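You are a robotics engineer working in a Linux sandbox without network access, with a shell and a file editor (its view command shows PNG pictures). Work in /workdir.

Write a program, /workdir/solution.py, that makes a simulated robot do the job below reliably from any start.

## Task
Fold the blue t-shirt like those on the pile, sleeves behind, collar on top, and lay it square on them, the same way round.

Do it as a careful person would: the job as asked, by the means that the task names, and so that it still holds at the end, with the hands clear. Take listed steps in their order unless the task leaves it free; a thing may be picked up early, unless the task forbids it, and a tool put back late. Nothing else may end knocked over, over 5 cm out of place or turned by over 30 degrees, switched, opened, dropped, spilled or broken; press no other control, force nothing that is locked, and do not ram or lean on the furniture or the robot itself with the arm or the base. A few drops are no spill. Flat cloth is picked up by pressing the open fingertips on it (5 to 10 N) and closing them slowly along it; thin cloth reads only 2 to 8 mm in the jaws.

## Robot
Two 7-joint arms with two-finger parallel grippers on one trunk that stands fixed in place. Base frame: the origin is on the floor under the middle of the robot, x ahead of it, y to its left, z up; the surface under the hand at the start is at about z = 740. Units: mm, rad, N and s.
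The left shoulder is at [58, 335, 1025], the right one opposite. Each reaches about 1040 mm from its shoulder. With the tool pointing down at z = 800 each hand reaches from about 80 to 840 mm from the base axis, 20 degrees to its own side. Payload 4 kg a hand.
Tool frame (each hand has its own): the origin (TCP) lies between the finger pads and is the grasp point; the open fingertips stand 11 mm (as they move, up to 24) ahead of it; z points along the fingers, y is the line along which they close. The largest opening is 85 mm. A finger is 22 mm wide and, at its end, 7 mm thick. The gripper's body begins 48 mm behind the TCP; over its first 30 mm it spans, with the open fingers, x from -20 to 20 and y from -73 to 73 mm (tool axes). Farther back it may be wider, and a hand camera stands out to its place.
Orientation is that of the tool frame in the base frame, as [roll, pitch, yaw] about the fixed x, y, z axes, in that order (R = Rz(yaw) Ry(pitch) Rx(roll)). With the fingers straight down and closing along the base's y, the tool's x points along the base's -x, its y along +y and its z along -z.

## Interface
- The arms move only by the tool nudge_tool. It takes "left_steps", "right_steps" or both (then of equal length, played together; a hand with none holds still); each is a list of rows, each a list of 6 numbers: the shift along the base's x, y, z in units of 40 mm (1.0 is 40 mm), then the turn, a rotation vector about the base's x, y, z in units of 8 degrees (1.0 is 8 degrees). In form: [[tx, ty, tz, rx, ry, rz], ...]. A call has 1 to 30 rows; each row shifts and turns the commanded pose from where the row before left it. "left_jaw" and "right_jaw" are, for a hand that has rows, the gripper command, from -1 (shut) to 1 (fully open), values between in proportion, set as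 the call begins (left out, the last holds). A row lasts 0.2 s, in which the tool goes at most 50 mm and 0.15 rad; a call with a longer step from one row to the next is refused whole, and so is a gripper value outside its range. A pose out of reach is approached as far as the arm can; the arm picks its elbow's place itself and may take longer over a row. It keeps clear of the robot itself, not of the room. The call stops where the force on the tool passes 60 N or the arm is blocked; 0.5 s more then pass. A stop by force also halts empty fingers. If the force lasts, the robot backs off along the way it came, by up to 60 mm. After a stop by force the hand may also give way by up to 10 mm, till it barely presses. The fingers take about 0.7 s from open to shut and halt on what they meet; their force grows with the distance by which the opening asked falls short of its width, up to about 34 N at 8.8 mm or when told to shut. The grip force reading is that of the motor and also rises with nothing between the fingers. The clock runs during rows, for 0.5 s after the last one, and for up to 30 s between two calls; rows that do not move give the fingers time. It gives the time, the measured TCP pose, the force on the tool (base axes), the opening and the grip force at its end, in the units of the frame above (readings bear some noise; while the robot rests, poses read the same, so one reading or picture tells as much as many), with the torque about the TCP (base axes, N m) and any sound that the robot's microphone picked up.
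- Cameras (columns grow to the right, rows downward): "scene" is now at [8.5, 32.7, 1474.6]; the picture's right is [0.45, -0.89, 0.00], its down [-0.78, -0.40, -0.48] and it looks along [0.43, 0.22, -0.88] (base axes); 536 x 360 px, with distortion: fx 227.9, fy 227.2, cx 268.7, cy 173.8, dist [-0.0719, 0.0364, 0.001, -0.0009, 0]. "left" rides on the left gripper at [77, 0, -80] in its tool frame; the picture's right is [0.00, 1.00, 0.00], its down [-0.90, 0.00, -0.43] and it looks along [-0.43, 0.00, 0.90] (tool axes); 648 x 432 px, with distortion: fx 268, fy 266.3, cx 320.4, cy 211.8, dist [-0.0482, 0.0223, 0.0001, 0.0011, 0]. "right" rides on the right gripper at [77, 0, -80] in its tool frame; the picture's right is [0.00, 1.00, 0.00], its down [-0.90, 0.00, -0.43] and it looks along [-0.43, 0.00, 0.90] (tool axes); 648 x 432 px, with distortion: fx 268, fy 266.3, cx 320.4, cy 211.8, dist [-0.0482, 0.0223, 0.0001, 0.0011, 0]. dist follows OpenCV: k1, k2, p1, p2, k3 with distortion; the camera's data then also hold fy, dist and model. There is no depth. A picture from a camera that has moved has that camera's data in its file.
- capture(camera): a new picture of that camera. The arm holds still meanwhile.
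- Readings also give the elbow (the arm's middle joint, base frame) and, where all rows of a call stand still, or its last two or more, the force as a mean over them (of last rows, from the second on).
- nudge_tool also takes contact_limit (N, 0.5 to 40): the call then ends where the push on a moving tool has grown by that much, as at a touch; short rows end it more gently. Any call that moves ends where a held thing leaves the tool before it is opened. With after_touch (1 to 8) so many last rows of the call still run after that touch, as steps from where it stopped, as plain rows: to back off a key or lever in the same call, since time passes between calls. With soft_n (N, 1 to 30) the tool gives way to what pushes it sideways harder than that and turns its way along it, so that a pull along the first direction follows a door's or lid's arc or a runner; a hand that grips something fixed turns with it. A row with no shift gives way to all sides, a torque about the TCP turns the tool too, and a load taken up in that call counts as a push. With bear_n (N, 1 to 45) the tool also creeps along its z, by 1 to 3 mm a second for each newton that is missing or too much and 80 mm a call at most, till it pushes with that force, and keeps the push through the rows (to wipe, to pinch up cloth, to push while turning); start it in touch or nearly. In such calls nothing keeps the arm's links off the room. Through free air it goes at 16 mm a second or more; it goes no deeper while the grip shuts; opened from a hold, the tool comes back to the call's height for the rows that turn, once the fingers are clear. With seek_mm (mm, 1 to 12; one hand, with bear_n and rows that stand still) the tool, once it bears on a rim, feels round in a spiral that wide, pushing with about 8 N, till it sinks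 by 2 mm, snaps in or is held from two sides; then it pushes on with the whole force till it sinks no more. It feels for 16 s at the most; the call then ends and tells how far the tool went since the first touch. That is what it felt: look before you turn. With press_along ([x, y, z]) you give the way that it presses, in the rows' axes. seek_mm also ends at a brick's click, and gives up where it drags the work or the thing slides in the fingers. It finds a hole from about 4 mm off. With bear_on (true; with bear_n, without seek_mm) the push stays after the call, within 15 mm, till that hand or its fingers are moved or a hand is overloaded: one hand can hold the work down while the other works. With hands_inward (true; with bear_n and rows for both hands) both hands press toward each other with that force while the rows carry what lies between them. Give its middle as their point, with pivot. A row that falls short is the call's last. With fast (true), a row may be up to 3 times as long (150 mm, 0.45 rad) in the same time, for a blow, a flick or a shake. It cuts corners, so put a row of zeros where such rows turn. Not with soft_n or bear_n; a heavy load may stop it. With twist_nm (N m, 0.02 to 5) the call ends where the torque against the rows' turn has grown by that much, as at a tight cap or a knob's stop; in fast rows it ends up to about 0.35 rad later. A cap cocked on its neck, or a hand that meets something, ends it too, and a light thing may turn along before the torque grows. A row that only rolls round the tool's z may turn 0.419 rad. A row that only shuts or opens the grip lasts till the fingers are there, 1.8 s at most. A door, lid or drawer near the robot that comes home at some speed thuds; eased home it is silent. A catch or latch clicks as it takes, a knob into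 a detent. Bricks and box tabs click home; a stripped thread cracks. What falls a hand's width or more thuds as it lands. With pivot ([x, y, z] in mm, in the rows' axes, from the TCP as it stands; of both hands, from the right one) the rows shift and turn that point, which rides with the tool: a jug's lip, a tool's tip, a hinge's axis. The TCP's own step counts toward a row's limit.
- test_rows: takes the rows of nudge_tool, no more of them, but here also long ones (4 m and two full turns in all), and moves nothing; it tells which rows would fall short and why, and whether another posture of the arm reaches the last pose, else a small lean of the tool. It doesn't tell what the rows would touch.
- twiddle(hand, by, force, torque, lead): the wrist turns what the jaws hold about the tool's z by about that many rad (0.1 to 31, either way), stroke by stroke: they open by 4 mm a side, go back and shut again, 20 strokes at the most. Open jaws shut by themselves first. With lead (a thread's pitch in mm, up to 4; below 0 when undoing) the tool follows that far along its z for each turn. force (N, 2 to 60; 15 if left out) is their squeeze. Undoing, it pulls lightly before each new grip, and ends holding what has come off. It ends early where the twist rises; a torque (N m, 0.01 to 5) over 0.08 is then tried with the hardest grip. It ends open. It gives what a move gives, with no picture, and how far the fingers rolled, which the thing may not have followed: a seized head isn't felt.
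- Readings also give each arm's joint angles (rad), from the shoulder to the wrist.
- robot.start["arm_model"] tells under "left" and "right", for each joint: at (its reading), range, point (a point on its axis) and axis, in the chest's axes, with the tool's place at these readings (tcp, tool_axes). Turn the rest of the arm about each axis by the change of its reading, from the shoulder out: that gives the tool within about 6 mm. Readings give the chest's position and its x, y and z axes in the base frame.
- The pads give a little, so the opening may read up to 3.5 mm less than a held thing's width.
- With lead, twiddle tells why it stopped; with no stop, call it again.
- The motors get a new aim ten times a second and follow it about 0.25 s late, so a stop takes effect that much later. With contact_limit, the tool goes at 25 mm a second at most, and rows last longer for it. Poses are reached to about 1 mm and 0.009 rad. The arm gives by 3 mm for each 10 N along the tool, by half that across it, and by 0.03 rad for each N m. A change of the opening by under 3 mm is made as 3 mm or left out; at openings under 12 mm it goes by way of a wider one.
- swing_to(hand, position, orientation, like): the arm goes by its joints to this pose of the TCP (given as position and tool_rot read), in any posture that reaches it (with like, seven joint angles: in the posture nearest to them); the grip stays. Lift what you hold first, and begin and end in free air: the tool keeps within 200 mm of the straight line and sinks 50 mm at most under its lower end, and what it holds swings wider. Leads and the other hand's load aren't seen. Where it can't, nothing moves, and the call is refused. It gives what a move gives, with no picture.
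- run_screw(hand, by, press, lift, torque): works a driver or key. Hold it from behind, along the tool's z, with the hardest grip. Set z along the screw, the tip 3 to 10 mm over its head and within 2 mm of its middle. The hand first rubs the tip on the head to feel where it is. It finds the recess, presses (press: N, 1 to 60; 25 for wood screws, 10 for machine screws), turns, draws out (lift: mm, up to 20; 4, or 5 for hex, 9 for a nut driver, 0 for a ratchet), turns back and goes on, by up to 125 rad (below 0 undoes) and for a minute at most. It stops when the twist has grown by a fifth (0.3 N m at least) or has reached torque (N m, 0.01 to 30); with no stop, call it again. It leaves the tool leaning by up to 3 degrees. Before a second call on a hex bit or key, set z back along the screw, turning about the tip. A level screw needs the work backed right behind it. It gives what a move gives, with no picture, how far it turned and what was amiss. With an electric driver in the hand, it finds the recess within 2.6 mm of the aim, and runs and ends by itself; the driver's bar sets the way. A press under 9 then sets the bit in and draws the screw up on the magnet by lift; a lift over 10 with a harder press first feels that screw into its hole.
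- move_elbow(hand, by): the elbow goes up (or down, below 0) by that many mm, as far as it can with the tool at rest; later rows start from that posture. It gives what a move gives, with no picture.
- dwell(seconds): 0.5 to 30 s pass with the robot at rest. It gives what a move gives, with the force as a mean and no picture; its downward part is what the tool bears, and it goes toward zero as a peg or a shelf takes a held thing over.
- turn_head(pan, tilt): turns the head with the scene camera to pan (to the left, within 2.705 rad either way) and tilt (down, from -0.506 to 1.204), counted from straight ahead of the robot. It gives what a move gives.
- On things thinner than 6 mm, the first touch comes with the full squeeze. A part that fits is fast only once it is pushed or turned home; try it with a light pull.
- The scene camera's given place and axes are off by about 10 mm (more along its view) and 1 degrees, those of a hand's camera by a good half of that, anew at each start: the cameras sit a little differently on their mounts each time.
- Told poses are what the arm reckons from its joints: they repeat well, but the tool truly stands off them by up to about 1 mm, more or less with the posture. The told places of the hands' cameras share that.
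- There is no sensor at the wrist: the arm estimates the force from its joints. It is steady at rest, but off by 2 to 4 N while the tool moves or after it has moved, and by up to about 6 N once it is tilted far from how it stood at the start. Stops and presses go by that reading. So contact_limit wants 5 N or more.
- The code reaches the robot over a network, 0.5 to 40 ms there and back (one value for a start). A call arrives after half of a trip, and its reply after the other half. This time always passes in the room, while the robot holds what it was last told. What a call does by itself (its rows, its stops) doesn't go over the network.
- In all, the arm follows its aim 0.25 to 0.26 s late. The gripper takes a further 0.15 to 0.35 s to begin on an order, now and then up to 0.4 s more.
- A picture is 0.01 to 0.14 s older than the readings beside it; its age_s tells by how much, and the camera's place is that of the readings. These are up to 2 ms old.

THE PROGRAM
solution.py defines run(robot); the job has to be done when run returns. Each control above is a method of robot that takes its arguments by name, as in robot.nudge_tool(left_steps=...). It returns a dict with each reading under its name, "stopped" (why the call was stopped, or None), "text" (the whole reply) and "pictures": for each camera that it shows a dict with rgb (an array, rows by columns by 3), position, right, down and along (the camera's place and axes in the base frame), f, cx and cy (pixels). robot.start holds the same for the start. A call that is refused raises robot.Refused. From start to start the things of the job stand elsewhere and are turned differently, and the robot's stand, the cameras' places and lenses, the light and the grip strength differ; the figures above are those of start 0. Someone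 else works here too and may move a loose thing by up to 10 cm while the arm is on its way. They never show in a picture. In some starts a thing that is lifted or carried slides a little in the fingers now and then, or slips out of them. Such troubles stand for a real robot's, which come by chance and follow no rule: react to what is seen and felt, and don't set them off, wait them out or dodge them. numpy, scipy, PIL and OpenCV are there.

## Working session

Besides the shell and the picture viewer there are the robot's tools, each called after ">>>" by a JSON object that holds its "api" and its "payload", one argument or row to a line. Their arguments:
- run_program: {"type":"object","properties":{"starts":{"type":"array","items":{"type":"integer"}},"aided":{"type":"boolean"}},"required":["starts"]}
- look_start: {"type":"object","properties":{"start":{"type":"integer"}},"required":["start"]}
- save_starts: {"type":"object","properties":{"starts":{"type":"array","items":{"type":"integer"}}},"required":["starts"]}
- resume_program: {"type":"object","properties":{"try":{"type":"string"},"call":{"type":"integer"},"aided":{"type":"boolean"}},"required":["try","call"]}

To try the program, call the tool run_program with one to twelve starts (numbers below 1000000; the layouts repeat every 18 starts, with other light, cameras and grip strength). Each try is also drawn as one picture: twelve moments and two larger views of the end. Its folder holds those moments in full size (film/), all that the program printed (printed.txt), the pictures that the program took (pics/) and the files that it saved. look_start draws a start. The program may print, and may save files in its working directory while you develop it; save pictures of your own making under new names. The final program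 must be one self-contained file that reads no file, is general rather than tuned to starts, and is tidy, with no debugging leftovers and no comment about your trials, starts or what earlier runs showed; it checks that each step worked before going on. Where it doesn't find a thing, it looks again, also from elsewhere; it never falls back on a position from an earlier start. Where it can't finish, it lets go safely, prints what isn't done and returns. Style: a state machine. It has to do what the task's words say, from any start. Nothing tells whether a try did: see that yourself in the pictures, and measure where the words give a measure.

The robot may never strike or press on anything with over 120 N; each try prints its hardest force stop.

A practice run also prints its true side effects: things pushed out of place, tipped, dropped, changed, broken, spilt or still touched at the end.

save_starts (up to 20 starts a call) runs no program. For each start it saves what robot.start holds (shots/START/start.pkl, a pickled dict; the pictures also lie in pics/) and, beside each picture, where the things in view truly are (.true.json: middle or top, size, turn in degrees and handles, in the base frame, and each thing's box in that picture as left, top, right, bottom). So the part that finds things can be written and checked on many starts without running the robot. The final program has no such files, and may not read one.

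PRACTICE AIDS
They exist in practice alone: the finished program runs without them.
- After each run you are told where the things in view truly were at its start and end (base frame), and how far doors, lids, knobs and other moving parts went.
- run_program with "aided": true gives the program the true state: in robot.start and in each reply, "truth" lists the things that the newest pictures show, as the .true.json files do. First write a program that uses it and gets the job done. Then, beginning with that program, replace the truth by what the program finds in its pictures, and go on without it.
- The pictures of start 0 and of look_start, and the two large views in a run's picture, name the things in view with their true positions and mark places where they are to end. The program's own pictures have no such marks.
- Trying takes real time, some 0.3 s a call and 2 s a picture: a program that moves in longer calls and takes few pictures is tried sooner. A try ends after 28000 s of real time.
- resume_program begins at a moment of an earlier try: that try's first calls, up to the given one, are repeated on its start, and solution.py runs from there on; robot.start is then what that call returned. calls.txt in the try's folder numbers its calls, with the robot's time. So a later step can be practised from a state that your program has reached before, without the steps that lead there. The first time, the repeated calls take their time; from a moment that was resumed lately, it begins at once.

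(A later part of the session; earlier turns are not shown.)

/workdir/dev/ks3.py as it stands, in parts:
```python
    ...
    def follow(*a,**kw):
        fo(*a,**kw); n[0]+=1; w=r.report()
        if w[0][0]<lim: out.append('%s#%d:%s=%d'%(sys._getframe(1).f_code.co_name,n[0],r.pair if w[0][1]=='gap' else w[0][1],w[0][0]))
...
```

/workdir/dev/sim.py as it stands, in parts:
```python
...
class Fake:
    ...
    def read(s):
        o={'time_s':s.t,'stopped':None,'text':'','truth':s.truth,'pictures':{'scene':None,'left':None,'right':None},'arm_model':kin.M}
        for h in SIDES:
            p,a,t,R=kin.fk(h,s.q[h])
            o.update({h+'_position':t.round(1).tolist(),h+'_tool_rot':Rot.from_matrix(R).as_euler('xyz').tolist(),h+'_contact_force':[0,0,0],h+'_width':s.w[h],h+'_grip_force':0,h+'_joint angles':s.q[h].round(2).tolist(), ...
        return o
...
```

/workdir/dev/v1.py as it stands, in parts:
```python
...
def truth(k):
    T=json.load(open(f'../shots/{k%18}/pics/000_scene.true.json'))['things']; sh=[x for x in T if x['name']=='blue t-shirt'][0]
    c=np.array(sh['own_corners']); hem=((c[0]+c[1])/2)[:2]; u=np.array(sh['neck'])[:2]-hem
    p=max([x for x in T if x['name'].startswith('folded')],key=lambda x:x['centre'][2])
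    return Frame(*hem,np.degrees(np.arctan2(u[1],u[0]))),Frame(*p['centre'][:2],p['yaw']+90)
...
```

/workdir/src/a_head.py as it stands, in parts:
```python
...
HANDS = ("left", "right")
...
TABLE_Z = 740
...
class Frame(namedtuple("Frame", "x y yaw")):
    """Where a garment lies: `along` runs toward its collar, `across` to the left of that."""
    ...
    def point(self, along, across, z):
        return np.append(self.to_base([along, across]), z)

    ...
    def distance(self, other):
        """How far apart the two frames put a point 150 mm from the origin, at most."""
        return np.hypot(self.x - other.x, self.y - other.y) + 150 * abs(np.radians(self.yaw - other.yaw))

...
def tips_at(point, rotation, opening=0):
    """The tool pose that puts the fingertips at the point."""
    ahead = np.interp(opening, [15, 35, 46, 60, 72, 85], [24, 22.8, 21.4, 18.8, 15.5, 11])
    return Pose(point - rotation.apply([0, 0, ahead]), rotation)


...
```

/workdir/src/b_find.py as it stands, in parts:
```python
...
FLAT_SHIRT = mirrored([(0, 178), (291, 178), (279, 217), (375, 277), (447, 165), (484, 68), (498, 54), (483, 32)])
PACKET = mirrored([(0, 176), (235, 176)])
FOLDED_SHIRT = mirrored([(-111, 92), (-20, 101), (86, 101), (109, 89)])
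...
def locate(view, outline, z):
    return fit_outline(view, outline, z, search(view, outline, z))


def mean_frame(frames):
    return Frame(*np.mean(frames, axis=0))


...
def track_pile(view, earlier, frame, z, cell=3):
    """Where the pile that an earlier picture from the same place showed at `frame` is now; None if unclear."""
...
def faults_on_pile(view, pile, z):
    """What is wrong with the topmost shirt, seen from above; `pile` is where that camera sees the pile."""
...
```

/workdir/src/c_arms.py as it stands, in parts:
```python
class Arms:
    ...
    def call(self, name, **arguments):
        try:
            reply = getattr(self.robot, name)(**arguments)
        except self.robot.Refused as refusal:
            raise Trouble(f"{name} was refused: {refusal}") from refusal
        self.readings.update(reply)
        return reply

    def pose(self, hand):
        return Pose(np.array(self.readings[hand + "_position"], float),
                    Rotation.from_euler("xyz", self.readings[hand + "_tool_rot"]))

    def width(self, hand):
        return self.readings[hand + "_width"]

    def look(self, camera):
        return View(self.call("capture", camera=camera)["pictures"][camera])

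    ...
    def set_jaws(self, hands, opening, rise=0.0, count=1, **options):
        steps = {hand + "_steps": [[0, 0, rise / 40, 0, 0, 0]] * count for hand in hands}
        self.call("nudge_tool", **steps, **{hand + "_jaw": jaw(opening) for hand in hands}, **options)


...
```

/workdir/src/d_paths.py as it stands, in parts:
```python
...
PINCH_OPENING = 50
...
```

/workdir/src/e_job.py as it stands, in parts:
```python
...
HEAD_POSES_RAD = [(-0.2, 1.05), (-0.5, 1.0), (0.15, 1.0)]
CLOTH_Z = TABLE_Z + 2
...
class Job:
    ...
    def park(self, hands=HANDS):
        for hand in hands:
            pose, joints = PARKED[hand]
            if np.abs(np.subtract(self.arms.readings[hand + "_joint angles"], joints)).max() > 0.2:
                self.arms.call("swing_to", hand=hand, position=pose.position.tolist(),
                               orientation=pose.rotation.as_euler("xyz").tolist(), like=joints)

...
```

```bash
cd /workdir/src; ls -la; cat mk.sh; cat a_head.py b_view.py b_find.py
```

```text
total 60
drwxr-xr-x 2 agent agent 4096 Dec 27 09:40 .
drwxr-xr-x 8 agent agent 4096 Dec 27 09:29 ..
-rw-r--r-- 1 agent agent 2947 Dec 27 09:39 a_head.py
-rw-r--r-- 1 agent agent 6521 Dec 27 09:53 b_find.py
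-rw-r--r-- 1 agent agent 2698 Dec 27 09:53 b_view.py
-rw-r--r-- 1 agent agent 2806 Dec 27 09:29 c_arms.py
-rw-r--r-- 1 agent agent 4822 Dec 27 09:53 d_paths.py
-rw-r--r-- 1 agent agent 9449 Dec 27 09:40 e_job.py
-rwxr-xr-x 1 agent agent  115 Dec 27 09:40 mk.sh
-rw-r--r-- 1 agent agent 3394 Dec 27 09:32 x_air.py
-rw-r--r-- 1 agent agent 1698 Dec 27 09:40 x_dev.py
#!/bin/bash
cd /workdir/src; cat a_head.py b_view.py b_find.py c_arms.py d_paths.py e_job.py "$@" > ../solution.py
"""Folds the blue t-shirt and lays it on the pile.

The shirt is pinched across its middle, lifted and laid down with the hem
half underneath.  It is then pinched along its left fold line, lifted, and laid
on the pile in a Z, which turns first the right and then the left side under.

Lengths are in mm and angles in degrees, unless a name says otherwise.
"""
from collections import namedtuple

import cv2
import numpy as np
from scipy.optimize import least_squares
from scipy.spatial.transform import Rotation

# The robot.
HANDS = ("left", "right")
SIDE = {"left": 1, "right": -1}
SHOULDER = {"left": np.array([58, 335, 1025]), "right": np.array([58, -335, 1025])}
FINGERS_DOWN = Rotation.from_euler("xyz", [180, 0, 180], degrees=True)
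WRIST_TO_TCP = 310
ARM_SPAN = 708
FULL_OPENING = 85
TABLE_Z = 740

Pose = namedtuple("Pose", "position rotation")


class Trouble(Exception):
    """A step did not work out."""


def turn(axis, angle):
    return Rotation.from_euler(axis, angle, degrees=True)


class Frame(namedtuple("Frame", "x y yaw")):
    """Where a garment lies: `along` runs toward its collar, `across` to the left of that."""

    def axes(self):
        c, s = np.cos(np.radians(self.yaw)), np.sin(np.radians(self.yaw))
        return np.array([[c, s], [-s, c]])

    def to_base(self, local):
        return np.asarray(local) @ self.axes() + [self.x, self.y]

    def to_local(self, xy):
        return (np.asarray(xy) - [self.x, self.y]) @ self.axes().T

    def point(self, along, across, z):
        return np.append(self.to_base([along, across]), z)

    def shifted(self, along):
        return Frame(*self.to_base([along, 0]), self.yaw)

    def distance(self, other):
        """How far apart the two frames put a point 150 mm from the origin, at most."""
        return np.hypot(self.x - other.x, self.y - other.y) + 150 * abs(np.radians(self.yaw - other.yaw))

    def hand(self, spin=0, pitch=0, roll=0):
        """Fingers down and spun, then leaned toward the collar (pitch) and to the right (roll)."""
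        return turn("z", self.yaw) * turn("x", -roll) * turn("y", -pitch) * turn("z", spin) * FINGERS_DOWN


BASE = Frame(0, 0, 0)


def tips_at(point, rotation, opening=0):
    """The tool pose that puts the fingertips at the point."""
    ahead = np.interp(opening, [15, 35, 46, 60, 72, 85], [24, 22.8, 21.4, 18.8, 15.5, 11])
    return Pose(point - rotation.apply([0, 0, ahead]), rotation)


def edge_at(point, rotation, opening=0):
    """As tips_at, but raised so that the lowest edge of leaning fingertips is at the point's height."""
    return tips_at(point + [0, 0, 11 * abs(rotation.as_matrix()[2, 0])], rotation, opening)


def camera_above(frame, z, spin):
    """The tool pose from which a hand camera looks straight down on the frame's origin."""
    rotation = turn("z", frame.yaw + spin) * turn("y", 12) * FINGERS_DOWN
    return Pose(frame.point(0, 0, z) - rotation.apply([77, 0, -80]), rotation)


class View:
    """One picture, with the blue cloth in it marked."""

    def __init__(self, picture):
        self.position = np.array(picture["position"], float)
        self.axes = np.array([picture["right"], picture["down"], picture["along"]], float)
        self.lens = np.array([[picture["f"], 0, picture["cx"]], [0, picture["fy"], picture["cy"]], [0, 0, 1]])
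        self.distortion = np.array(picture["dist"], float)
        rgb = cv2.GaussianBlur(np.asarray(picture["rgb"], np.float32), (0, 0), 0.7)
        blueness = (rgb[..., 2] - rgb[..., 0]) / (rgb.sum(axis=2) + 30)
        bluish = blueness[blueness > 0.12]
        cloth_level = np.median(bluish) if len(bluish) > 200 else 0.25    # follows the camera's colour cast
        self.blue = blueness > cloth_level - 0.15
        self.wood = blueness < cloth_level - 0.3
        contours = cv2.findContours(self.blue.astype(np.uint8), cv2.RETR_EXTERNAL, cv2.CHAIN_APPROX_NONE)[0]
        self.contours = [contour for contour in contours if cv2.contourArea(contour) > 100]
        self.cloth = cv2.drawContours(np.zeros(self.blue.shape, np.uint8), self.contours, -1, 1, cv2.FILLED) > 0

    def to_plane(self, pixels, z):
        """Where the rays through the pixels meet the level plane at height z."""
        ideal = cv2.undistortPoints(np.asarray(pixels, float).reshape(-1, 1, 2), self.lens, self.distortion)
        rays = np.column_stack([ideal.reshape(-1, 2), np.ones(len(ideal))]) @ self.axes
        return self.position[:2] + rays[:, :2] * ((z - self.position[2]) / np.minimum(rays[:, 2:], -0.05))

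    def sample(self, image, grid, z):
        """The image's values where a grid of points on that plane shows; 0 outside the picture."""
        seen = (np.insert(grid.reshape(-1, 2), 2, z, axis=1) - self.position) @ self.axes.T
        ahead = seen[:, 2] > 0.4 * np.linalg.norm(seen, axis=1)
        seen[~ahead] = [0, 0, 1]
        pixels = cv2.projectPoints(seen, np.zeros(3), np.zeros(3), self.lens, self.distortion)[0]
        pixels[~ahead] = -10
        return cv2.remap(image.astype(np.float32), pixels.reshape(grid.shape).astype(np.float32), None,
                         cv2.INTER_LINEAR)

    def edges(self, z):
        """Points of the plane at height z where cloth borders on the bare table."""
        if not self.contours:
            return np.empty((0, 2))
        pixels = np.vstack(self.contours).reshape(-1, 2)
        by_wood = cv2.dilate((self.wood & ~self.cloth).astype(np.uint8), np.ones((7, 7), np.uint8))
        by_wood[[0, -1]] = by_wood[:, [0, -1]] = 0
        pixels = pixels[by_wood[pixels[:, 1], pixels[:, 0]] > 0]
        return self.to_plane(pixels, z) if len(pixels) else np.empty((0, 2))


def mirrored(left_half):
    """A closed outline from its left half, given as (along, across) from the near to the far end."""
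    half = np.array(left_half, float)
    return np.vstack([half, half[::-1] * [1, -1], half[:1]])


# The shirt spread out (from the middle of its hem), folded across (from the fold) and folded up (from its middle).
FLAT_SHIRT = mirrored([(0, 178), (291, 178), (279, 217), (375, 277), (447, 165), (484, 68), (498, 54), (483, 32)])
PACKET = mirrored([(0, 176), (235, 176)])
FOLDED_SHIRT = mirrored([(-111, 92), (-20, 101), (86, 101), (109, 89)])
PILE_SIZE = np.array([244, 215])

Sighting = namedtuple("Sighting", "frame support")


def outline_distance(points, outline):
    start, side = outline[:-1], np.diff(outline, axis=0)
    offset = points[:, None] - start
    share = np.clip((offset * side).sum(axis=2) / (side * side).sum(axis=1), 0, 1)
    return np.linalg.norm(offset - share[..., None] * side, axis=2).min(axis=1)


def make_grid(xs, ys):
    return np.stack(np.meshgrid(xs, ys, indexing="ij"), axis=-1).astype(float)


def search(view, outline, z, cell=6):
    """The rough place on the table where the outline best parts cloth from wood."""
    grid = make_grid(np.arange(0, 1100, cell), np.arange(-950, 750, cell))
    evidence = view.sample(np.where(view.cloth, 1, -1 * view.wood), grid, z)
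    middle = (outline.min(axis=0) + outline.max(axis=0)) / 2
    radius = int(np.linalg.norm(outline - middle, axis=1).max() / cell) + 7
    best = (-np.inf, None)
    for yaw in range(-44, 45, 4):
        corners = Frame(0, 0, yaw).to_base(outline - middle) / cell + radius
        inside = np.zeros((2 * radius + 1,) * 2, np.uint8)
        cv2.fillPoly(inside, [np.rint(corners[:, ::-1]).astype(np.int32)], 1)
        rim = cv2.dilate(inside, np.ones((11, 11), np.uint8)) - inside
        score = cv2.filter2D(evidence, -1, (inside / inside.sum() - rim / rim.sum()).astype(np.float32),
                             borderType=cv2.BORDER_CONSTANT)
        if score.max() > best[0]:
            place = grid[np.unravel_index(score.argmax(), score.shape)]
            best = (score.max(), Frame(*place, yaw).shifted(-middle[0]))
    return best[1]


def fit_outline(view, outline, z, guess):
    """Fits the outline to the cloth's edges; `support` is the share of it that they bear out."""
    edges, nadir = view.edges(z), view.position[:2]

    def local(fit, points):
        return Frame(*fit[:3]).to_local(nadir + (points - nadir) * (1 + fit[3] / 100))

    fit = np.append(guess, 0)
    for tolerance in (35, 20, 12, 7):
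        near = edges[outline_distance(local(fit, edges), outline) < tolerance]
        if len(near) < 30:
            return Sighting(Frame(*fit[:3]), 0)
        fit = least_squares(lambda p: np.append(outline_distance(local(p, near), outline), 2 * p[3]), fit,
                            loss="soft_l1", f_scale=3).x
    marks = np.vstack([np.linspace(a, b, int(np.linalg.norm(b - a) / 10) + 1, endpoint=False)
                       for a, b in zip(outline, outline[1:])])
    gaps = np.linalg.norm(marks[:, None] - local(fit, edges), axis=2).min(axis=1)
    return Sighting(Frame(*fit[:3]), np.mean(gaps < 9))


def locate(view, outline, z):
    return fit_outline(view, outline, z, search(view, outline, z))


def mean_frame(frames):
    return Frame(*np.mean(frames, axis=0))


def print_centre(view, frame, outline, z):
    """The middle of the chest print within the outline, in the frame; None if no print shows."""
    pixels = np.argwhere(view.cloth & ~view.blue)[:, ::-1]
    if len(pixels) < 200:
        return None
    points = frame.to_local(view.to_plane(pixels, z))
    points = points[((points > outline.min(axis=0) + 12) & (points < outline.max(axis=0) - 12)).all(axis=1)]
    return np.percentile(points, [3, 97], axis=0).mean(axis=0) if len(points) >= 200 else None


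def shows_new_cloth(view, earlier):
    """Whether cloth shows where an earlier picture from the same place had none."""
    margin = cv2.dilate(earlier.cloth.astype(np.uint8), np.ones((5, 5), np.uint8))
    return np.count_nonzero(view.cloth & (margin == 0)) > 60


def measure_packet(view, guess):
    """The packet's frame: its fold from the near edge, its middle from the print.  None if it is not there."""
    sighting = fit_outline(view, PACKET, TABLE_Z + 6, guess)
    points = sighting.frame.to_local(view.edges(TABLE_Z + 6))
    fold = points[(np.abs(points[:, 0]) < 25) & (np.abs(points[:, 1]) < 135)]
    chest = print_centre(view, sighting.frame, PACKET, TABLE_Z + 6)
    if sighting.support < 0.4 or len(fold) < 50 or chest is None:
        return None
    slope, offset = np.polyfit(fold[:, 1] - chest[1], fold[:, 0], 1)
    return Frame(*sighting.frame.to_base([offset, chest[1]]), sighting.frame.yaw - np.degrees(np.arctan(slope)))


def track_pile(view, earlier, frame, z, cell=3):
    """Where the pile that an earlier picture from the same place showed at `frame` is now; None if unclear."""
    half, roam = 141, 135
    reach = np.arange(-half - roam, half + roam + 1, cell)
    now = view.sample(view.blue, make_grid(reach, reach) + [frame.x, frame.y], z)
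    window = make_grid(*[np.arange(-half, half + 1, cell)] * 2)
    best = (0.55, None)
    for angle in range(-30, 31, 2):
        before = earlier.sample(earlier.blue, Frame(frame.x, frame.y, -angle).to_base(window), z)
        score = cv2.matchTemplate(now, before, cv2.TM_CCOEFF_NORMED)
        if score.max() > best[0]:
            shift = np.array(np.unravel_index(score.argmax(), score.shape)) * cell - roam
            best = (score.max(), Frame(*np.add(frame, [*shift, angle])))
    return best[1]


def faults_on_pile(view, pile, z):
    """What is wrong with the topmost shirt, seen from above; `pile` is where that camera sees the pile."""
    grid = make_grid(*[np.arange(-171, 172, 3)] * 2)
    covered = view.sample(view.cloth, pile.to_base(grid), z) > 0.5
    if not covered.any():
        return ["nothing is to be seen on the pile"]
    low, high = grid[covered].min(axis=0), grid[covered].max(axis=0)
    faults = []
    if np.abs([low + PILE_SIZE / 2, high - PILE_SIZE / 2, high - low - PILE_SIZE]).max() > 25:
        faults.append("its edges are over 25 mm off the pile's")
    if covered.sum() * 9 < 0.82 * np.prod(high - low):
        faults.append("it is not square")
    chest = print_centre(view, pile, FOLDED_SHIRT, z)
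    if chest is None or abs(chest[1]) > 25 or chest[0] > 0:
        faults.append("its front does not show in the middle")
    return faults
```

```bash
cd /workdir/src; cat c_arms.py d_paths.py
```

```text
class Arms:
    """Moves the hands along paths; a path is a list of {hand: Pose}."""

    def __init__(self, robot):
        self.robot = robot
        self.readings = dict(robot.start)

    def call(self, name, **arguments):
        try:
            reply = getattr(self.robot, name)(**arguments)
        except self.robot.Refused as refusal:
            raise Trouble(f"{name} was refused: {refusal}") from refusal
        self.readings.update(reply)
        return reply

    def pose(self, hand):
        return Pose(np.array(self.readings[hand + "_position"], float),
                    Rotation.from_euler("xyz", self.readings[hand + "_tool_rot"]))

    def width(self, hand):
        return self.readings[hand + "_width"]

    def look(self, camera):
        return View(self.call("capture", camera=camera)["pictures"][camera])

    def rows(self, path, step, step_rad=0.14):
        """The rows of nudge_tool for the path, by hand."""
        here = {hand: self.pose(hand) for hand in path[0]}
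        rows = {hand: [] for hand in here}
        for goal in path:
            shift = {hand: goal[hand].position - here[hand].position for hand in here}
            spin = {hand: (goal[hand].rotation * here[hand].rotation.inv()).as_rotvec() for hand in here}
            count = int(max(max(np.linalg.norm(shift[hand]) / step, np.linalg.norm(spin[hand]) / step_rad)
                            for hand in here)) + 1
            for hand in here:
                row = np.append(shift[hand] / 40, np.degrees(spin[hand]) / 8) / count
                rows[hand] += [row.tolist()] * count
            here = goal
        return rows

    def follow(self, path, step=48, opening=None, **options):
        """Plays the path at `step` mm a row and makes sure that the hands have arrived."""
        rows = self.rows(path, step)
        if opening is not None:
            options.update({hand + "_jaw": jaw(opening) for hand in rows})
        for first in range(0, len(next(iter(rows.values()))), 30):
            steps = {hand + "_steps": rows[hand][first:first + 30] for hand in rows}
            reply = self.call("nudge_tool", **steps, **options)
            if reply["stopped"]:
                raise Trouble(f"a move was stopped: {reply['stopped']}")
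        for hand, goal in path[-1].items():
            miss = np.linalg.norm(self.pose(hand).position - goal.position)
            if miss > 15:
                raise Trouble(f"the {hand} hand fell {miss:.0f} mm short")

    def set_jaws(self, hands, opening, rise=0.0, count=1, **options):
        steps = {hand + "_steps": [[0, 0, rise / 40, 0, 0, 0]] * count for hand in hands}
        self.call("nudge_tool", **steps, **{hand + "_jaw": jaw(opening) for hand in hands}, **options)


def jaw(opening):
    return 2 * opening / FULL_OPENING - 1


# The folds.
CROSS_FOLD = 247                            # from the hem
CROSS_GRIP = 152                            # to each side of the middle
SIDE_GRIP = {"left": 28, "right": 204}      # from the cross fold, for each hand
SIDE_FOLD = {"left": 117, "right": 107}     # to the left of the middle, for each hand
SIDE_SPIN = {"left": 0, "right": 180}       # keeps the cameras outside the pair of hands
SIDE_PITCH = 12
FOLD_ON_PILE = -123                         # where the cross fold goes, from the pile's middle
PINCH_OPENING = 50


def cross_grip(frame, along, height, across=CROSS_GRIP, pitch=0, opening=0):
    """Both hands side by side on a line across the shirt, their jaws closing lengthwise."""
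    return {hand: edge_at(frame.point(along, SIDE[hand] * across, TABLE_Z + height),
                          frame.hand(90 * SIDE[hand], pitch), opening) for hand in HANDS}


def cross_legs(shirt, place):
    """(mm a row, path) for lifting the shirt by its middle and drawing it down flat at the place."""
    taut = CROSS_GRIP + 5
    return [(30, [cross_grip(shirt, CROSS_FOLD, 60, taut), cross_grip(shirt, CROSS_FOLD, 275, taut),
                  cross_grip(place, 290, 270, taut, 23)]),
            (24, [cross_grip(place, 275, 222, taut, 23), cross_grip(place, 60, 35, taut, 23),
                  cross_grip(place, 15, 12, taut, 23)])]


def cross_retreat(place):
    return [cross_grip(place, 0, 45, CROSS_GRIP + 5, 23), cross_grip(place, 70, 200, CROSS_GRIP + 30)]


def side_grip(packet, height, opening=0):
    """Both hands one behind the other on the left fold line, their jaws closing crosswise."""
    return {hand: edge_at(packet.point(SIDE_GRIP[hand], SIDE_FOLD[hand], TABLE_Z + height),
                          packet.hand(SIDE_SPIN[hand], SIDE_PITCH), opening) for hand in HANDS}


def side_carry(frame, across, z, rolls, left_pitch=SIDE_PITCH, slope=0):
    """Both hands holding the left fold line taut; the far one is higher by `slope`."""
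    pitches = {"left": left_pitch, "right": SIDE_PITCH}
    return {hand: tips_at(frame.point(SIDE_GRIP[hand] - 2 * SIDE[hand], across[hand], z - SIDE[hand] * slope / 2),
                          frame.hand(SIDE_SPIN[hand], pitches[hand], rolls[hand])) for hand in HANDS}


def side_lift(packet):
    """Peels the packet off the table, moving right so that it is not dragged."""
    def at(right, height, roll, slope):
        across = {hand: SIDE_FOLD[hand] - right for hand in HANDS}
        return side_carry(packet, across, TABLE_Z + height, {"left": roll, "right": 0}, slope=slope)
    return [at(15, 60, 0, 0), at(130, 210, 18, 4), at(240, 350, 45, 12)]


class ZLay:
    """The paths that lay the hanging packet on the pile.

    Its lower end is trailed to the right over the pile, which turns the right
    side under.  The hands then go back to the left and down, spreading the top
    layer and tucking in the left side, which hangs below them.  The left hand
    leans far over, to reach the pile and to keep its arm off the right one.
    """

    def __init__(self, pile, top_z):
        self.frame, self.top_z = pile.shifted(FOLD_ON_PILE), top_z
        farthest = self.frame.point(SIDE_GRIP["left"], -72, top_z) - SHOULDER["left"]
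        bearing = np.degrees(np.arctan2(farthest[0], -farthest[1]))
        self.pitch = np.clip(bearing - pile.yaw, 0, 18)
        styles = [(roll, turning) for turning in range(-88, -47, 5) for roll in (62, 70, 78, 86)]
        for self.roll, self.turning in styles:
            if all(in_reach(self.at(self.turning, height)) for height in (250, 195)):
                break

    def at(self, across, height, settled=0.0, upright=0):
        """`settled` blends from the hands' attitude in the air (0) to that of the release (1)."""
        def blend(air, release):
            return air + settled * (release - air)
        return side_carry(self.frame, {"left": across + blend(11, 10), "right": across + blend(4, 0)},
                          self.top_z + height, {"left": self.roll - blend(upright, 9), "right": blend(20, 35)},
                          blend(self.pitch, SIDE_PITCH), blend(15, 0))

    def legs(self):
        """(mm a row, path) for each leg up to the release."""
        return [(28, [self.at(130, 300, upright=7), self.at(80, 256, upright=7)]),
                (22, [self.at(self.turning, 250)]),
                (20, [self.at(self.turning, 195)]),
                (20, [self.at(-45, 152), self.at(22, 88, 0.25), self.at(62, 53, 0.7),
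                      self.at(82, 28, 1), self.at(88, 22, 1)])]

    def retreat(self):
        return [self.at(118, 50, 1), self.at(165, 150, 0.5)]


def in_reach(poses):
    return all(np.linalg.norm(pose.position - pose.rotation.apply([0, 0, WRIST_TO_TCP]) - SHOULDER[hand]) < ARM_SPAN
               for hand, pose in poses.items())
```

```bash
cd /workdir/src; cat e_job.py x_dev.py; cat ../dev/ks3.py; cat ../dev/show3.py
```

```text
# Where the hands wait, out of the scene camera's way, and the arms' joint angles there (rad).
# The left elbow stands far out, so that its wrist can lean to the right without winding up.
PARKED = {"left": (Pose(np.array([470.0, 440.0, 970.0]), BASE.hand(45)), [-0.95, 1.15, -1.75, 1.7, 1.15, 1.75, 1.7]),
          "right": (Pose(np.array([580.0, -330.0, 1100.0]), BASE.hand(-60)), [-0.15, 0.53, -0.31, 1.0, 0.15, 1.63, 2.0])}
HEAD_POSES_RAD = [(-0.2, 1.05), (-0.5, 1.0), (0.15, 1.0)]
CLOTH_Z = TABLE_Z + 2
ATTEMPTS = 5


class Job:
    """The state machine: each state does one step, checks it and returns the next state."""

    def __init__(self, robot):
        self.arms = Arms(robot)
        self.visits = {}
        self.scene = None             # the scene picture of the last survey
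        self.pile_in_scene = None     # the pile as that picture places it
        self.pile = None              # the pile as the hand camera places it
        self.pile_top = None
        self.shirt = None
        self.packet = None            # the shirt once it is folded across
        self.lay = None
        self.left_to_do = "the shirt is not folded"

    def run(self):
        state = self.survey
        while state:
            try:
                self.visits[state] = self.visits.get(state, 0) + 1
                if self.visits[state] > (2 * ATTEMPTS if state == self.survey else ATTEMPTS):
                    raise Trouble(f"too many attempts at {state.__name__}")
                state = state()
            except Trouble as trouble:
                state = self.give_up(trouble)

    # States.

    def survey(self):
        """Finds the pile and the shirt with the scene camera."""
        self.park()
        for pan, tilt in HEAD_POSES_RAD:
            self.arms.call("turn_head", pan=pan, tilt=tilt)
            self.scene = self.arms.look("scene")
            pile = locate(self.scene, FOLDED_SHIRT, TABLE_Z + 35)
            shirt = locate(self.scene, PACKET if self.packet else FLAT_SHIRT, CLOTH_Z)
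            if pile.support > 0.5 and shirt.support > 0.5:
                break
        else:
            raise Trouble("the pile or the shirt is not to be seen")
        if self.packet:
            self.packet = shirt.frame
        else:
            self.shirt = shirt.frame
        if self.pile and pile.frame.distance(self.pile_in_scene) > 8:
            self.pile = None
        self.pile_in_scene = pile.frame
        return self.next_grip() if self.pile else self.measure_pile

    def measure_pile(self):
        """Looks at the pile from above, twice and turned half round, which cancels the camera's offset."""
        rough = self.pile_in_scene
        self.arms.follow([{"right": camera_above(rough, TABLE_Z + 410, -90)}], opening=FULL_OPENING)
        rough = locate(self.arms.look("right"), FOLDED_SHIRT, TABLE_Z + 50)
        if rough.support < 0.6:
            return self.survey
        self.pile_top = self.pile_top or self.feel_height(rough.frame)
        frames = []
        for spins in ([-90], [-180, -270]):
            self.arms.follow([{"right": camera_above(rough.frame, self.pile_top + 350, spin)} for spin in spins],
                             opening=FULL_OPENING)
            view = self.arms.look("right")
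            sighting = fit_outline(view, FOLDED_SHIRT, self.pile_top - 10, rough.frame)
            if sighting.support < 0.7:
                return self.survey
            chest = print_centre(view, sighting.frame, FOLDED_SHIRT, self.pile_top)
            if chest is not None and chest[0] > -15:
                raise Trouble("the pile's collar does not point away from the robot")
            frames.append(sighting.frame)
        if frames[0].distance(frames[1]) > 45:
            return self.survey
        self.pile = mean_frame(frames)
        self.park()
        return self.next_grip()

    def grip_across(self):
        """Pinches the flat shirt on the line of the cross fold."""
        self.arms.follow([cross_grip(self.shirt, CROSS_FOLD, 200)], opening=FULL_OPENING)
        halves = [fit_outline(self.arms.look(hand), FLAT_SHIRT, CLOTH_Z, self.shirt) for hand in HANDS]
        if min(half.support for half in halves) < 0.33:
            return self.survey
        self.shirt = mean_frame([half.frame for half in halves])
        held = self.pinch(lambda height: cross_grip(self.shirt, CROSS_FOLD, height + 3, opening=PINCH_OPENING))
        return self.fold_across if held else self.survey

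    def fold_across(self):
        """Lifts the shirt, so that it hangs double, and lays it down beside the pile, front up."""
        place = Frame(392, np.clip(self.pile.y + 425, 70, 120), -22)
        for step, path in cross_legs(self.shirt, place):
            self.carry(path, step)
        self.arms.set_jaws(HANDS, 35, rise=0.2)
        self.arms.follow(cross_retreat(place), 40)
        self.packet = place
        self.left_to_do = "the shirt's sides are not folded, and it is not on the pile"
        return self.survey

    def grip_side(self):
        """Pinches all layers of the packet on the line of the left fold."""
        self.arms.follow([{"right": camera_above(self.packet.shifted(120), TABLE_Z + 380, 180)}], opening=FULL_OPENING)
        packet = measure_packet(self.arms.look("right"), self.packet)
        if packet is None:
            return self.survey
        self.packet = packet
        self.arms.follow([side_grip(packet, 120)])
        held = self.pinch(lambda height: side_grip(packet, height + 6, PINCH_OPENING))
        return self.lay_on_pile if held else self.survey

    def lay_on_pile(self):
        """Lifts the packet and lays it on the pile with both sides turned under."""
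        self.carry(side_lift(self.packet), 30)
        self.follow_pile()
        lay = ZLay(self.pile, self.pile_top)
        for step, path in lay.legs():
            self.carry(path, step)
        self.arms.set_jaws(HANDS, 30, rise=4)
        self.left_to_do = "the shirt is on the pile, but not smoothed and checked"
        self.arms.follow(lay.retreat(), 35)
        self.park(["left"])
        return self.pat

    def pat(self):
        """Presses down the thick near edge, where the folds cross."""
        rotation = self.pile.hand(-90, pitch=-12)
        for across in (-80, -30):
            spot = [{"right": tips_at(self.pile.point(-105, across, self.pile_top + height), rotation)}
                    for height in (85, 8)]
            self.arms.follow(spot[:1], opening=0)
            self.arms.follow(spot[1:], 25)
            self.arms.follow(spot[:1], 40)
        return self.inspect

    def inspect(self):
        """Checks from above that the shirt lies square on the pile, front up."""
        self.arms.follow([{"right": camera_above(self.pile, self.pile_top + 350, -90)}], opening=FULL_OPENING)
        view = self.arms.look("right")
        self.park()
        return None

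    def give_up(self, trouble):
        print(f"Not done: {self.left_to_do}; {trouble}.")

    # Steps that the states share.

    def next_grip(self):
        return self.grip_side if self.packet else self.grip_across

    def park(self, hands=HANDS):
        for hand in hands:
            pose, joints = PARKED[hand]
            if np.abs(np.subtract(self.arms.readings[hand + "_joint angles"], joints)).max() > 0.2:
                self.arms.call("swing_to", hand=hand, position=pose.position.tolist(),
                               orientation=pose.rotation.as_euler("xyz").tolist(), like=joints)

    def feel_height(self, pile):
        """The height of the pile's top, by a light touch."""
        self.arms.follow([{"right": tips_at(pile.point(0, 0, TABLE_Z + 120), pile.hand(-90))}], opening=0)
        reply = self.arms.call("nudge_tool", right_steps=[[0, 0, -5 / 40, 0, 0, 0]] * 22, contact_limit=8)
        if not reply["stopped"]:
            raise Trouble("no pile was felt where it was seen")
        return self.arms.pose("right").position[2] - 22

    def pinch(self, grip):
        """Pinches the cloth with both hands; `grip` gives their poses at a height over it.

        Returns False, with the hands open and raised, if things have been moved or a hand is empty.
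        """
        self.arms.follow([grip(45)], opening=PINCH_OPENING)
        if not shows_new_cloth(self.arms.look("scene"), self.scene):
            self.arms.follow([grip(0)], 25)
            press = {"bear_n": 5, "press_along": [0, 0, -1]}
            self.arms.set_jaws(HANDS, PINCH_OPENING, count=2, **press)
            self.arms.set_jaws(HANDS, PINCH_OPENING / 2, **press)
            self.arms.set_jaws(HANDS, 0)
            if self.holding():
                return True
            self.arms.set_jaws(HANDS, PINCH_OPENING, rise=3)
        self.arms.follow([grip(130)])
        return False

    def holding(self):
        return all(self.arms.width(hand) > 1.2 for hand in HANDS)

    def carry(self, path, step):
        self.arms.follow(path, step)
        if not self.holding():
            raise Trouble("the cloth slipped out of a hand")

    def follow_pile(self):
        """Allows for the pile having been moved since the last survey."""
        now = locate(self.arms.look("scene"), FOLDED_SHIRT, TABLE_Z + 35)
        if now.support > 0.6 and now.frame.distance(self.pile_in_scene) > 20:
            self.pile = Frame(*(np.add(self.pile, now.frame) - self.pile_in_scene))
            self.pile_in_scene = now.frame


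def run(robot):
    Job(robot).run()


# ---- development only
import time as _t
_T0=_t.time()
def _f(fr): return '(%.0f %.0f %.1f)'%tuple(fr) if fr is not None else 'None'
def _truth(job):
    T=job.arms.readings.get('truth') or []
    sh=[x for x in T if x['name']=='blue t-shirt']; p=[x for x in T if x['name'].startswith('folded')]
    if p: p=max(p,key=lambda x:x['centre'][2]); job.tp=Frame(*p['centre'][:2],p['yaw']+90) if p['centre'][2]>785 else job.tp
    return sh[0] if sh else None
def _brief(job,tag,fr,z0):
    job.arms.look('scene'); t=_truth(job)
    if not t: return
    fr=fr or job.tp
    f=lambda p:[*np.round(fr.to_local(p[:2])).astype(int).tolist(),int(p[2]-z0)]
    C=sorted((f(p) for p in t['corners']),key=lambda p:np.arctan2(p[1],p[0]-(120 if z0<800 else 0)))
    print(tag,'top',t['top_z']-z0,'C',C,'own',[f(p) for p in t['own_corners']],'neck',f(t['neck']))
def _wrap(name,after):
    fn=getattr(Job,name)
    def g(self,*a,**k):
        r=fn(self,*a,**k); after(self,r); return r
    g.__name__=name; setattr(Job,name,g)
def _say(name):
    def f(job,r): print('%s>%s t=%.0f real=%.0f w=%s'%(name,getattr(r,'__name__',r),job.arms.readings['time_s'],_t.time()-_T0,[job.arms.width(h) for h in HANDS]))
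    return f
for _n in ('grip_across','grip_side','inspect'): _wrap(_n,_say(_n))
_wrap('survey',lambda j,r:print('survey>',r.__name__,_f(j.packet or j.shirt),_f(j.pile_in_scene)))
_wrap('measure_pile',lambda j,r:print('pile>',r.__name__,_f(j.pile),j.pile_top))
_wrap('grip_across',lambda j,r:print('shirt',_f(j.shirt)))
_wrap('grip_side',lambda j,r:_brief(j,'packet'+_f(j.packet),j.packet,740))
_wrap('lay_on_pile',lambda j,r:_brief(j,'laid',None,802))
_wrap('inspect',lambda j,r:_brief(j,'end',None,802))
"""Runs the real Job on the kinematic stand-in, with the truth in place of the pictures."""
import sys
from sim import *
from v1 import truth
src=''.join(open('/workdir/src/'+f).read() for f in 'a_head.py b_view.py b_find.py c_arms.py d_paths.py e_job.py'.split())
def one(k,dp=(0,0,0),ds=(0,0,0),lim=20):
    ns={}; exec(src,ns); r=Fake(k); F=ns['Frame']; S=ns['Sighting']; sh,pl=truth(k); sh=F(*np.add(sh,ds)); pl=F(*np.add(pl,dp)); job=ns['Job'](r); out=[]
    def loc(v,o,z,g=None): return S(pl if o is ns['FOLDED_SHIRT'] else sh if o is ns['FLAT_SHIRT'] else job.packet,1)
    ns.update(View=lambda p:None,locate=loc,fit_outline=loc,print_centre=lambda *a:None,shows_new_cloth=lambda *a:False,measure_packet=lambda v,g:g,judge=lambda *a:[])
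    fh=job.feel_height; job.feel_height=lambda p:(job.arms.follow([{'right':ns['tips_at'](p.point(0,0,802),p.hand(-90))}]),802)[1]
    fo=job.arms.follow; n=[0]
    def follow(*a,**kw):
        fo(*a,**kw); n[0]+=1; w=r.report()
        if w[0][0]<lim: out.append('%s#%d:%s=%d'%(sys._getframe(1).f_code.co_name,n[0],r.pair if w[0][1]=='gap' else w[0][1],w[0][0]))
    job.arms.follow=follow; job.run(); return ' '.join(out)
if __name__=='__main__':
    from multiprocessing import Pool
    with Pool(2) as p:
        for k,o in enumerate(p.map(one,range(18))): print(k,o)
"""final top view on the pile's outline, and the packet's top view, for the given runs"""
import sys,glob,re
from vis import *
a=[];b=[]
args=[x for x in sys.argv[1:] if x!='p']
for run in args:
  for d in sorted(glob.glob(f'../runs/{run}_start*' if '_' not in run else f'../runs/{run}'),key=lambda d:int(d.split('start')[1])):
    k=int(d.split('start')[1])%18
    t=json.load(open(f'../shots/{k}/pics/000_scene.true.json'))['things']
    p=max([x for x in t if x['name'].startswith('folded')],key=lambda x:x['centre'][2])
    fs=sorted(glob.glob(d+'/pics/*_right.png'))
    m=onpile(fs[-1],p['centre'],p['yaw'],z=818,res=0.78,half=165); cv2.putText(m,d.split('/')[-1],(5,18),0,0.6,(0,0,0),2); a.append(m)
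    if 'p' in sys.argv:
        im=cv2.imread(fs[-2])[:300,110:534]; b.append(np.clip(im*(150/np.percentile(im[...,0],80)),0,255).astype(np.uint8))
while len(a)>3 and len(a)%3:
    a.append(a[0]*0)
    if b: b.append(b[0]*0)
cv2.imwrite('/tmp/a.png',np.vstack([np.hstack(x[i:i+3]) for i in range(0,len(a),3) for x in ((a,b) if b else (a,))]))
```

```bash
cd /workdir/src; cp e_job.py /tmp/e_job_020.py; python3 - <<'EOF'
import re
s=open('e_job.py').read()
s=s.replace('''CLOTH_Z = TABLE_Z + 2
ATTEMPTS = 5
''','''CLOTH_Z = TABLE_Z + 2
PILE_OUTLINE_Z = TABLE_Z + 35       # where the pile's outline shows in the scene camera's slanting view
PATS = [(-105, -80), (-105, -30), (-105, 35), (-100, 85)]
ATTEMPTS = 5
''')
s=s.replace('''        self.pile = None              # the pile as the hand camera places it
        self.pile_top = None
        self.shirt = None
        self.packet = None            # the shirt once it is folded across
        self.lay = None
''','''        self.pile = None              # the pile's true place
        self.pile_from_above = None   # the pile as the right camera places it from where it inspects
        self.pile_top = None
        self.shirt = None
        self.packet = None            # the shirt once it is folded across
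''')
s=s.replace('''        self.park()
        for pan, tilt in HEAD_POSES_RAD:
            self.arms.call("turn_head", pan=pan, tilt=tilt)
            self.scene = self.arms.look("scene")
            pile = locate(self.scene, FOLDED_SHIRT, TABLE_Z + 35)
            shirt = locate(self.scene, PACKET if self.packet else FLAT_SHIRT, CLOTH_Z)
''','''        self.park()
        for pan, tilt in HEAD_POSES_RAD:
            self.arms.call("turn_head", pan=pan, tilt=tilt)
            scene = self.arms.look("scene")
            pile = locate(scene, FOLDED_SHIRT, PILE_OUTLINE_Z)
            shirt = locate(scene, PACKET if self.packet else FLAT_SHIRT, CLOTH_Z)
''')
s=s.replace('''        if self.pile and pile.frame.distance(self.pile_in_scene) > 8:
            self.pile = None
        self.pile_in_scene = pile.frame
''','''        if self.pile:
            tracked = track_pile(scene, self.scene, self.pile_in_scene, PILE_OUTLINE_Z) or pile.frame
            if tracked.distance(self.pile_in_scene) > 10:
                self.pile = None
        self.scene, self.pile_in_scene = scene, pile.frame
''')
s=s.replace('''        self.pile = mean_frame(frames)
''','''        self.pile, self.pile_from_above = mean_frame(frames), frames[0]
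''')
s=s.replace('''        for across in (-80, -30):
            spot = [{"right": tips_at(self.pile.point(-105, across, self.pile_top + height), rotation)}
                    for height in (85, 8)]
            self.arms.follow(spot[:1], opening=0)
            self.arms.follow(spot[1:], 25)
            self.arms.follow(spot[:1], 40)
        return self.inspect
''','''        for spot in PATS:
            above, down = ({"right": tips_at(self.pile.point(*spot, self.pile_top + height), rotation)}
                           for height in (85, 8))
            self.arms.follow([above], opening=0)
            self.arms.follow([down, above], 25)
        return self.inspect
''')
s=s.replace('''        view = self.arms.look("right")
        self.park()
        return None

    def give_up(self, trouble):
        print(f"Not done: {self.left_to_do}; {trouble}.")
''','''        faults = faults_on_pile(self.arms.look("right"), self.pile_from_above, self.pile_top + 16)
        if faults:
            print(f"Not done: the shirt is on the pile, but {' and '.join(faults)}.")
        self.left_to_do = "the hands are not parked"
        self.park()

    def give_up(self, trouble):
        """Sets down what the hands hold, takes them clear and tells what is left."""
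        print(f"Not done: {self.left_to_do}; {trouble}.")
        for step in (self.set_down, self.open_and_rise, self.park):
            with suppress(Trouble):
                step()
''')
s=s.replace('''        now = locate(self.arms.look("scene"), FOLDED_SHIRT, TABLE_Z + 35)
        if now.support > 0.6 and now.frame.distance(self.pile_in_scene) > 20:
            self.pile = Frame(*(np.add(self.pile, now.frame) - self.pile_in_scene))
            self.pile_in_scene = now.frame
''','''        now = track_pile(self.arms.look("scene"), self.scene, self.pile_in_scene, PILE_OUTLINE_Z)
        if now and now.distance(self.pile_in_scene) > 12:
            shift = np.subtract(now, self.pile_in_scene)
            self.pile, self.pile_from_above = Frame(*(shift + self.pile)), Frame(*(shift + self.pile_from_above))

    def set_down(self):
        """Lowers hands that hold cloth to just over the pile's height."""
        poses = {hand: self.arms.pose(hand) for hand in HANDS}
        if any(1.2 < self.arms.width(hand) < 20 for hand in HANDS):
            drop = max(0, min(pose.position[2] for pose in poses.values()) - self.pile_top - 70)
            self.arms.follow([{hand: pose.raised(-drop) for hand, pose in poses.items()}], 25)

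    def open_and_rise(self):
        self.arms.set_jaws(HANDS, PINCH_OPENING, rise=1)
        poses = {hand: self.arms.pose(hand) for hand in HANDS}
        rise = max(0, TABLE_Z + 230 - min(pose.position[2] for pose in poses.values()))
        self.arms.follow([{hand: pose.raised(rise) for hand, pose in poses.items()}], 30)
''')
open('e_job.py','w').write(s)
s=open('a_head.py').read()
s=s.replace('''from collections import namedtuple
''','''from collections import namedtuple
from contextlib import suppress
''')
s=s.replace('''Pose = namedtuple("Pose", "position rotation")


class Trouble(Exception):
    """A step did not work out."""
''','''
class Trouble(Exception):
    """A step did not work out."""


class Pose(namedtuple("Pose", "position rotation")):
    def raised(self, height):
        return Pose(self.position + [0, 0, height], self.rotation)
''')
open('a_head.py','w').write(s)
EOF
cd ../dev; sed -i 's/judge=lambda \*a:\[\])/faults_on_pile=lambda *a:[],track_pile=lambda *a:None)/' ks3.py; time python3 ks3.py
```

```text
0 
1 
2 
3 
4 
5 
6 carry#18:l5=-2 carry#19:l5=-42 lay_on_pile#20:l5=-25
7 
8 carry#19:l5=17
9 
10 
11 
12 
13 
14 
15 
16 
17 lay_on_pile#20:fore-fore=19
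real	0m9.846s
user	0m16.493s
sys	0m0.142s
```

```bash
cd /workdir/dev; cat sim.py; cat > /tmp/t1.py <<'EOF'
import sys; sys.path.insert(0,'/workdir/dev')
from ks3 import *
ns={}; exec(src,ns)
for k in range(18):
    sh,pl=truth(k); z=ns['ZLay'](ns['Frame'](*pl),802); print(k,np.round(pl),z.roll,z.turning,round(z.pitch))
EOF
python3 /tmp/t1.py
```

```text
"""Kinematic stand-in for the robot: min-norm IK, reports the tightest margins."""
import numpy as np,json,pickle
from scipy.spatial.transform import Rotation as Rot
import kin
SIDES=('left','right')
RANGE=np.array(kin.M['left']['range'])
class Refused(Exception): pass
class Fake:
    Refused=Refused
    def __init__(s,k,verbose=False):
        s.st=pickle.load(open(f'/workdir/shots/{k}/start.pkl','rb')); s.q={h:np.array(s.st[h+'_joint angles']) for h in SIDES}
        T=json.load(open(f'/workdir/shots/{k}/pics/000_scene.true.json'))['things']
        s.truth=T; s.w={h:85 for h in SIDES}; s.t=0; s.worst={}; s.tag=''; s.start=s.read()
    def read(s):
        o={'time_s':s.t,'stopped':None,'text':'','truth':s.truth,'pictures':{'scene':None,'left':None,'right':None},'arm_model':kin.M}
        for h in SIDES:
            p,a,t,R=kin.fk(h,s.q[h])
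            o.update({h+'_position':t.round(1).tolist(),h+'_tool_rot':Rot.from_matrix(R).as_euler('xyz').tolist(),h+'_contact_force':[0,0,0],h+'_width':s.w[h],h+'_grip_force':0,h+'_joint angles':s.q[h].round(2).tolist(),h+'_elbow':p[3].tolist()})
        return o
    def note(s,k,v):
        if v<s.worst.get(k,1e9): s.worst[k]=v
    def check(s):
        for h in SIDES:
            m=np.minimum(s.q[h]-RANGE[:,0],RANGE[:,1]-s.q[h]); m[3]=min(m[3],s.q[h][3]-0.15)
            for i in range(7): s.note(f'{h[0]}{i+1}',m[i]*200)
        for g,a,b in kin.gaps(s.q['left'],s.q['right'])[:8]:
            v=g-(115 if not {'cam','fing'}&{a,b} else 90 if not {a,b}<={'cam','fing'} else 50)
            if v<s.worst.get('gap',1e9): s.pair=a+'-'+b
            s.note('gap',v)
    def report(s):
        w=sorted((round(v),k) for k,v in s.worst.items())[:2]; s.worst={}; return w
    def nudge_tool(s,**k):
        cur={h:kin.fk(h,s.q[h])[2:] for h in SIDES}
        n=max(len(k.get(h+'_steps',[])) for h in SIDES)
        for i in range(n):
            for h in SIDES:
                if h+'_steps' in k:
                    r=np.array(k[h+'_steps'][i],float); P,R=cur[h]; P=P+r[:3]*40; R=Rot.from_rotvec(np.radians(r[3:]*8)).as_matrix()@R; cur[h]=(P,R)
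                    s.q[h],e=kin.ik(h,s.q[h],P,R)
                    if e>5e-3: s.note(h[0]+'reach',-e*300)
            if i%2==0 or i==n-1: s.check()
            s.t+=.2
        for h in SIDES:
            if h+'_jaw' in k: s.w[h]=max(4,(k[h+'_jaw']+1)*42.5)
        return s.read()
    def swing_to(s,hand,position,orientation,like):
        s.q[hand]=kin.ik(hand,like,np.array(position,float),Rot.from_euler('xyz',orientation).as_matrix(),40)[0]; return s.read()
    def capture(s,camera): return s.read()
    def turn_head(s,**k): return s.read()
    def dwell(s,**k): return s.read()
0 [ 412. -420.    2.] 62 -88 15
1 [ 386. -466.    0.] 62 -88 15
2 [ 477. -385.   -8.] 62 -88 18
3 [ 484. -431.   13.] 62 -88 9
4 [ 410. -413.   -5.] 62 -88 18
5 [ 505. -531.  -20.] 70 -88 18
6 [ 493. -512.   25.] 86 -88 0
7 [ 393. -487.    2.] 62 -88 13
8 [ 543. -484.   24.] 78 -88 1
9 [ 434. -402.  -10.] 62 -88 18
10 [ 400. -375.    5.] 62 -88 13
11 [ 405. -545.  -21.] 62 -88 18
12 [ 425. -389.    8.] 62 -88 11
13 [ 435. -309.   -7.] 62 -88 18
14 [ 403. -443.   -7.] 62 -88 18
15 [ 495. -353.  -17.] 62 -88 18
16 [ 387. -291.  -13.] 62 -88 18
17 [ 512. -338.   26.] 62 -88 1
```

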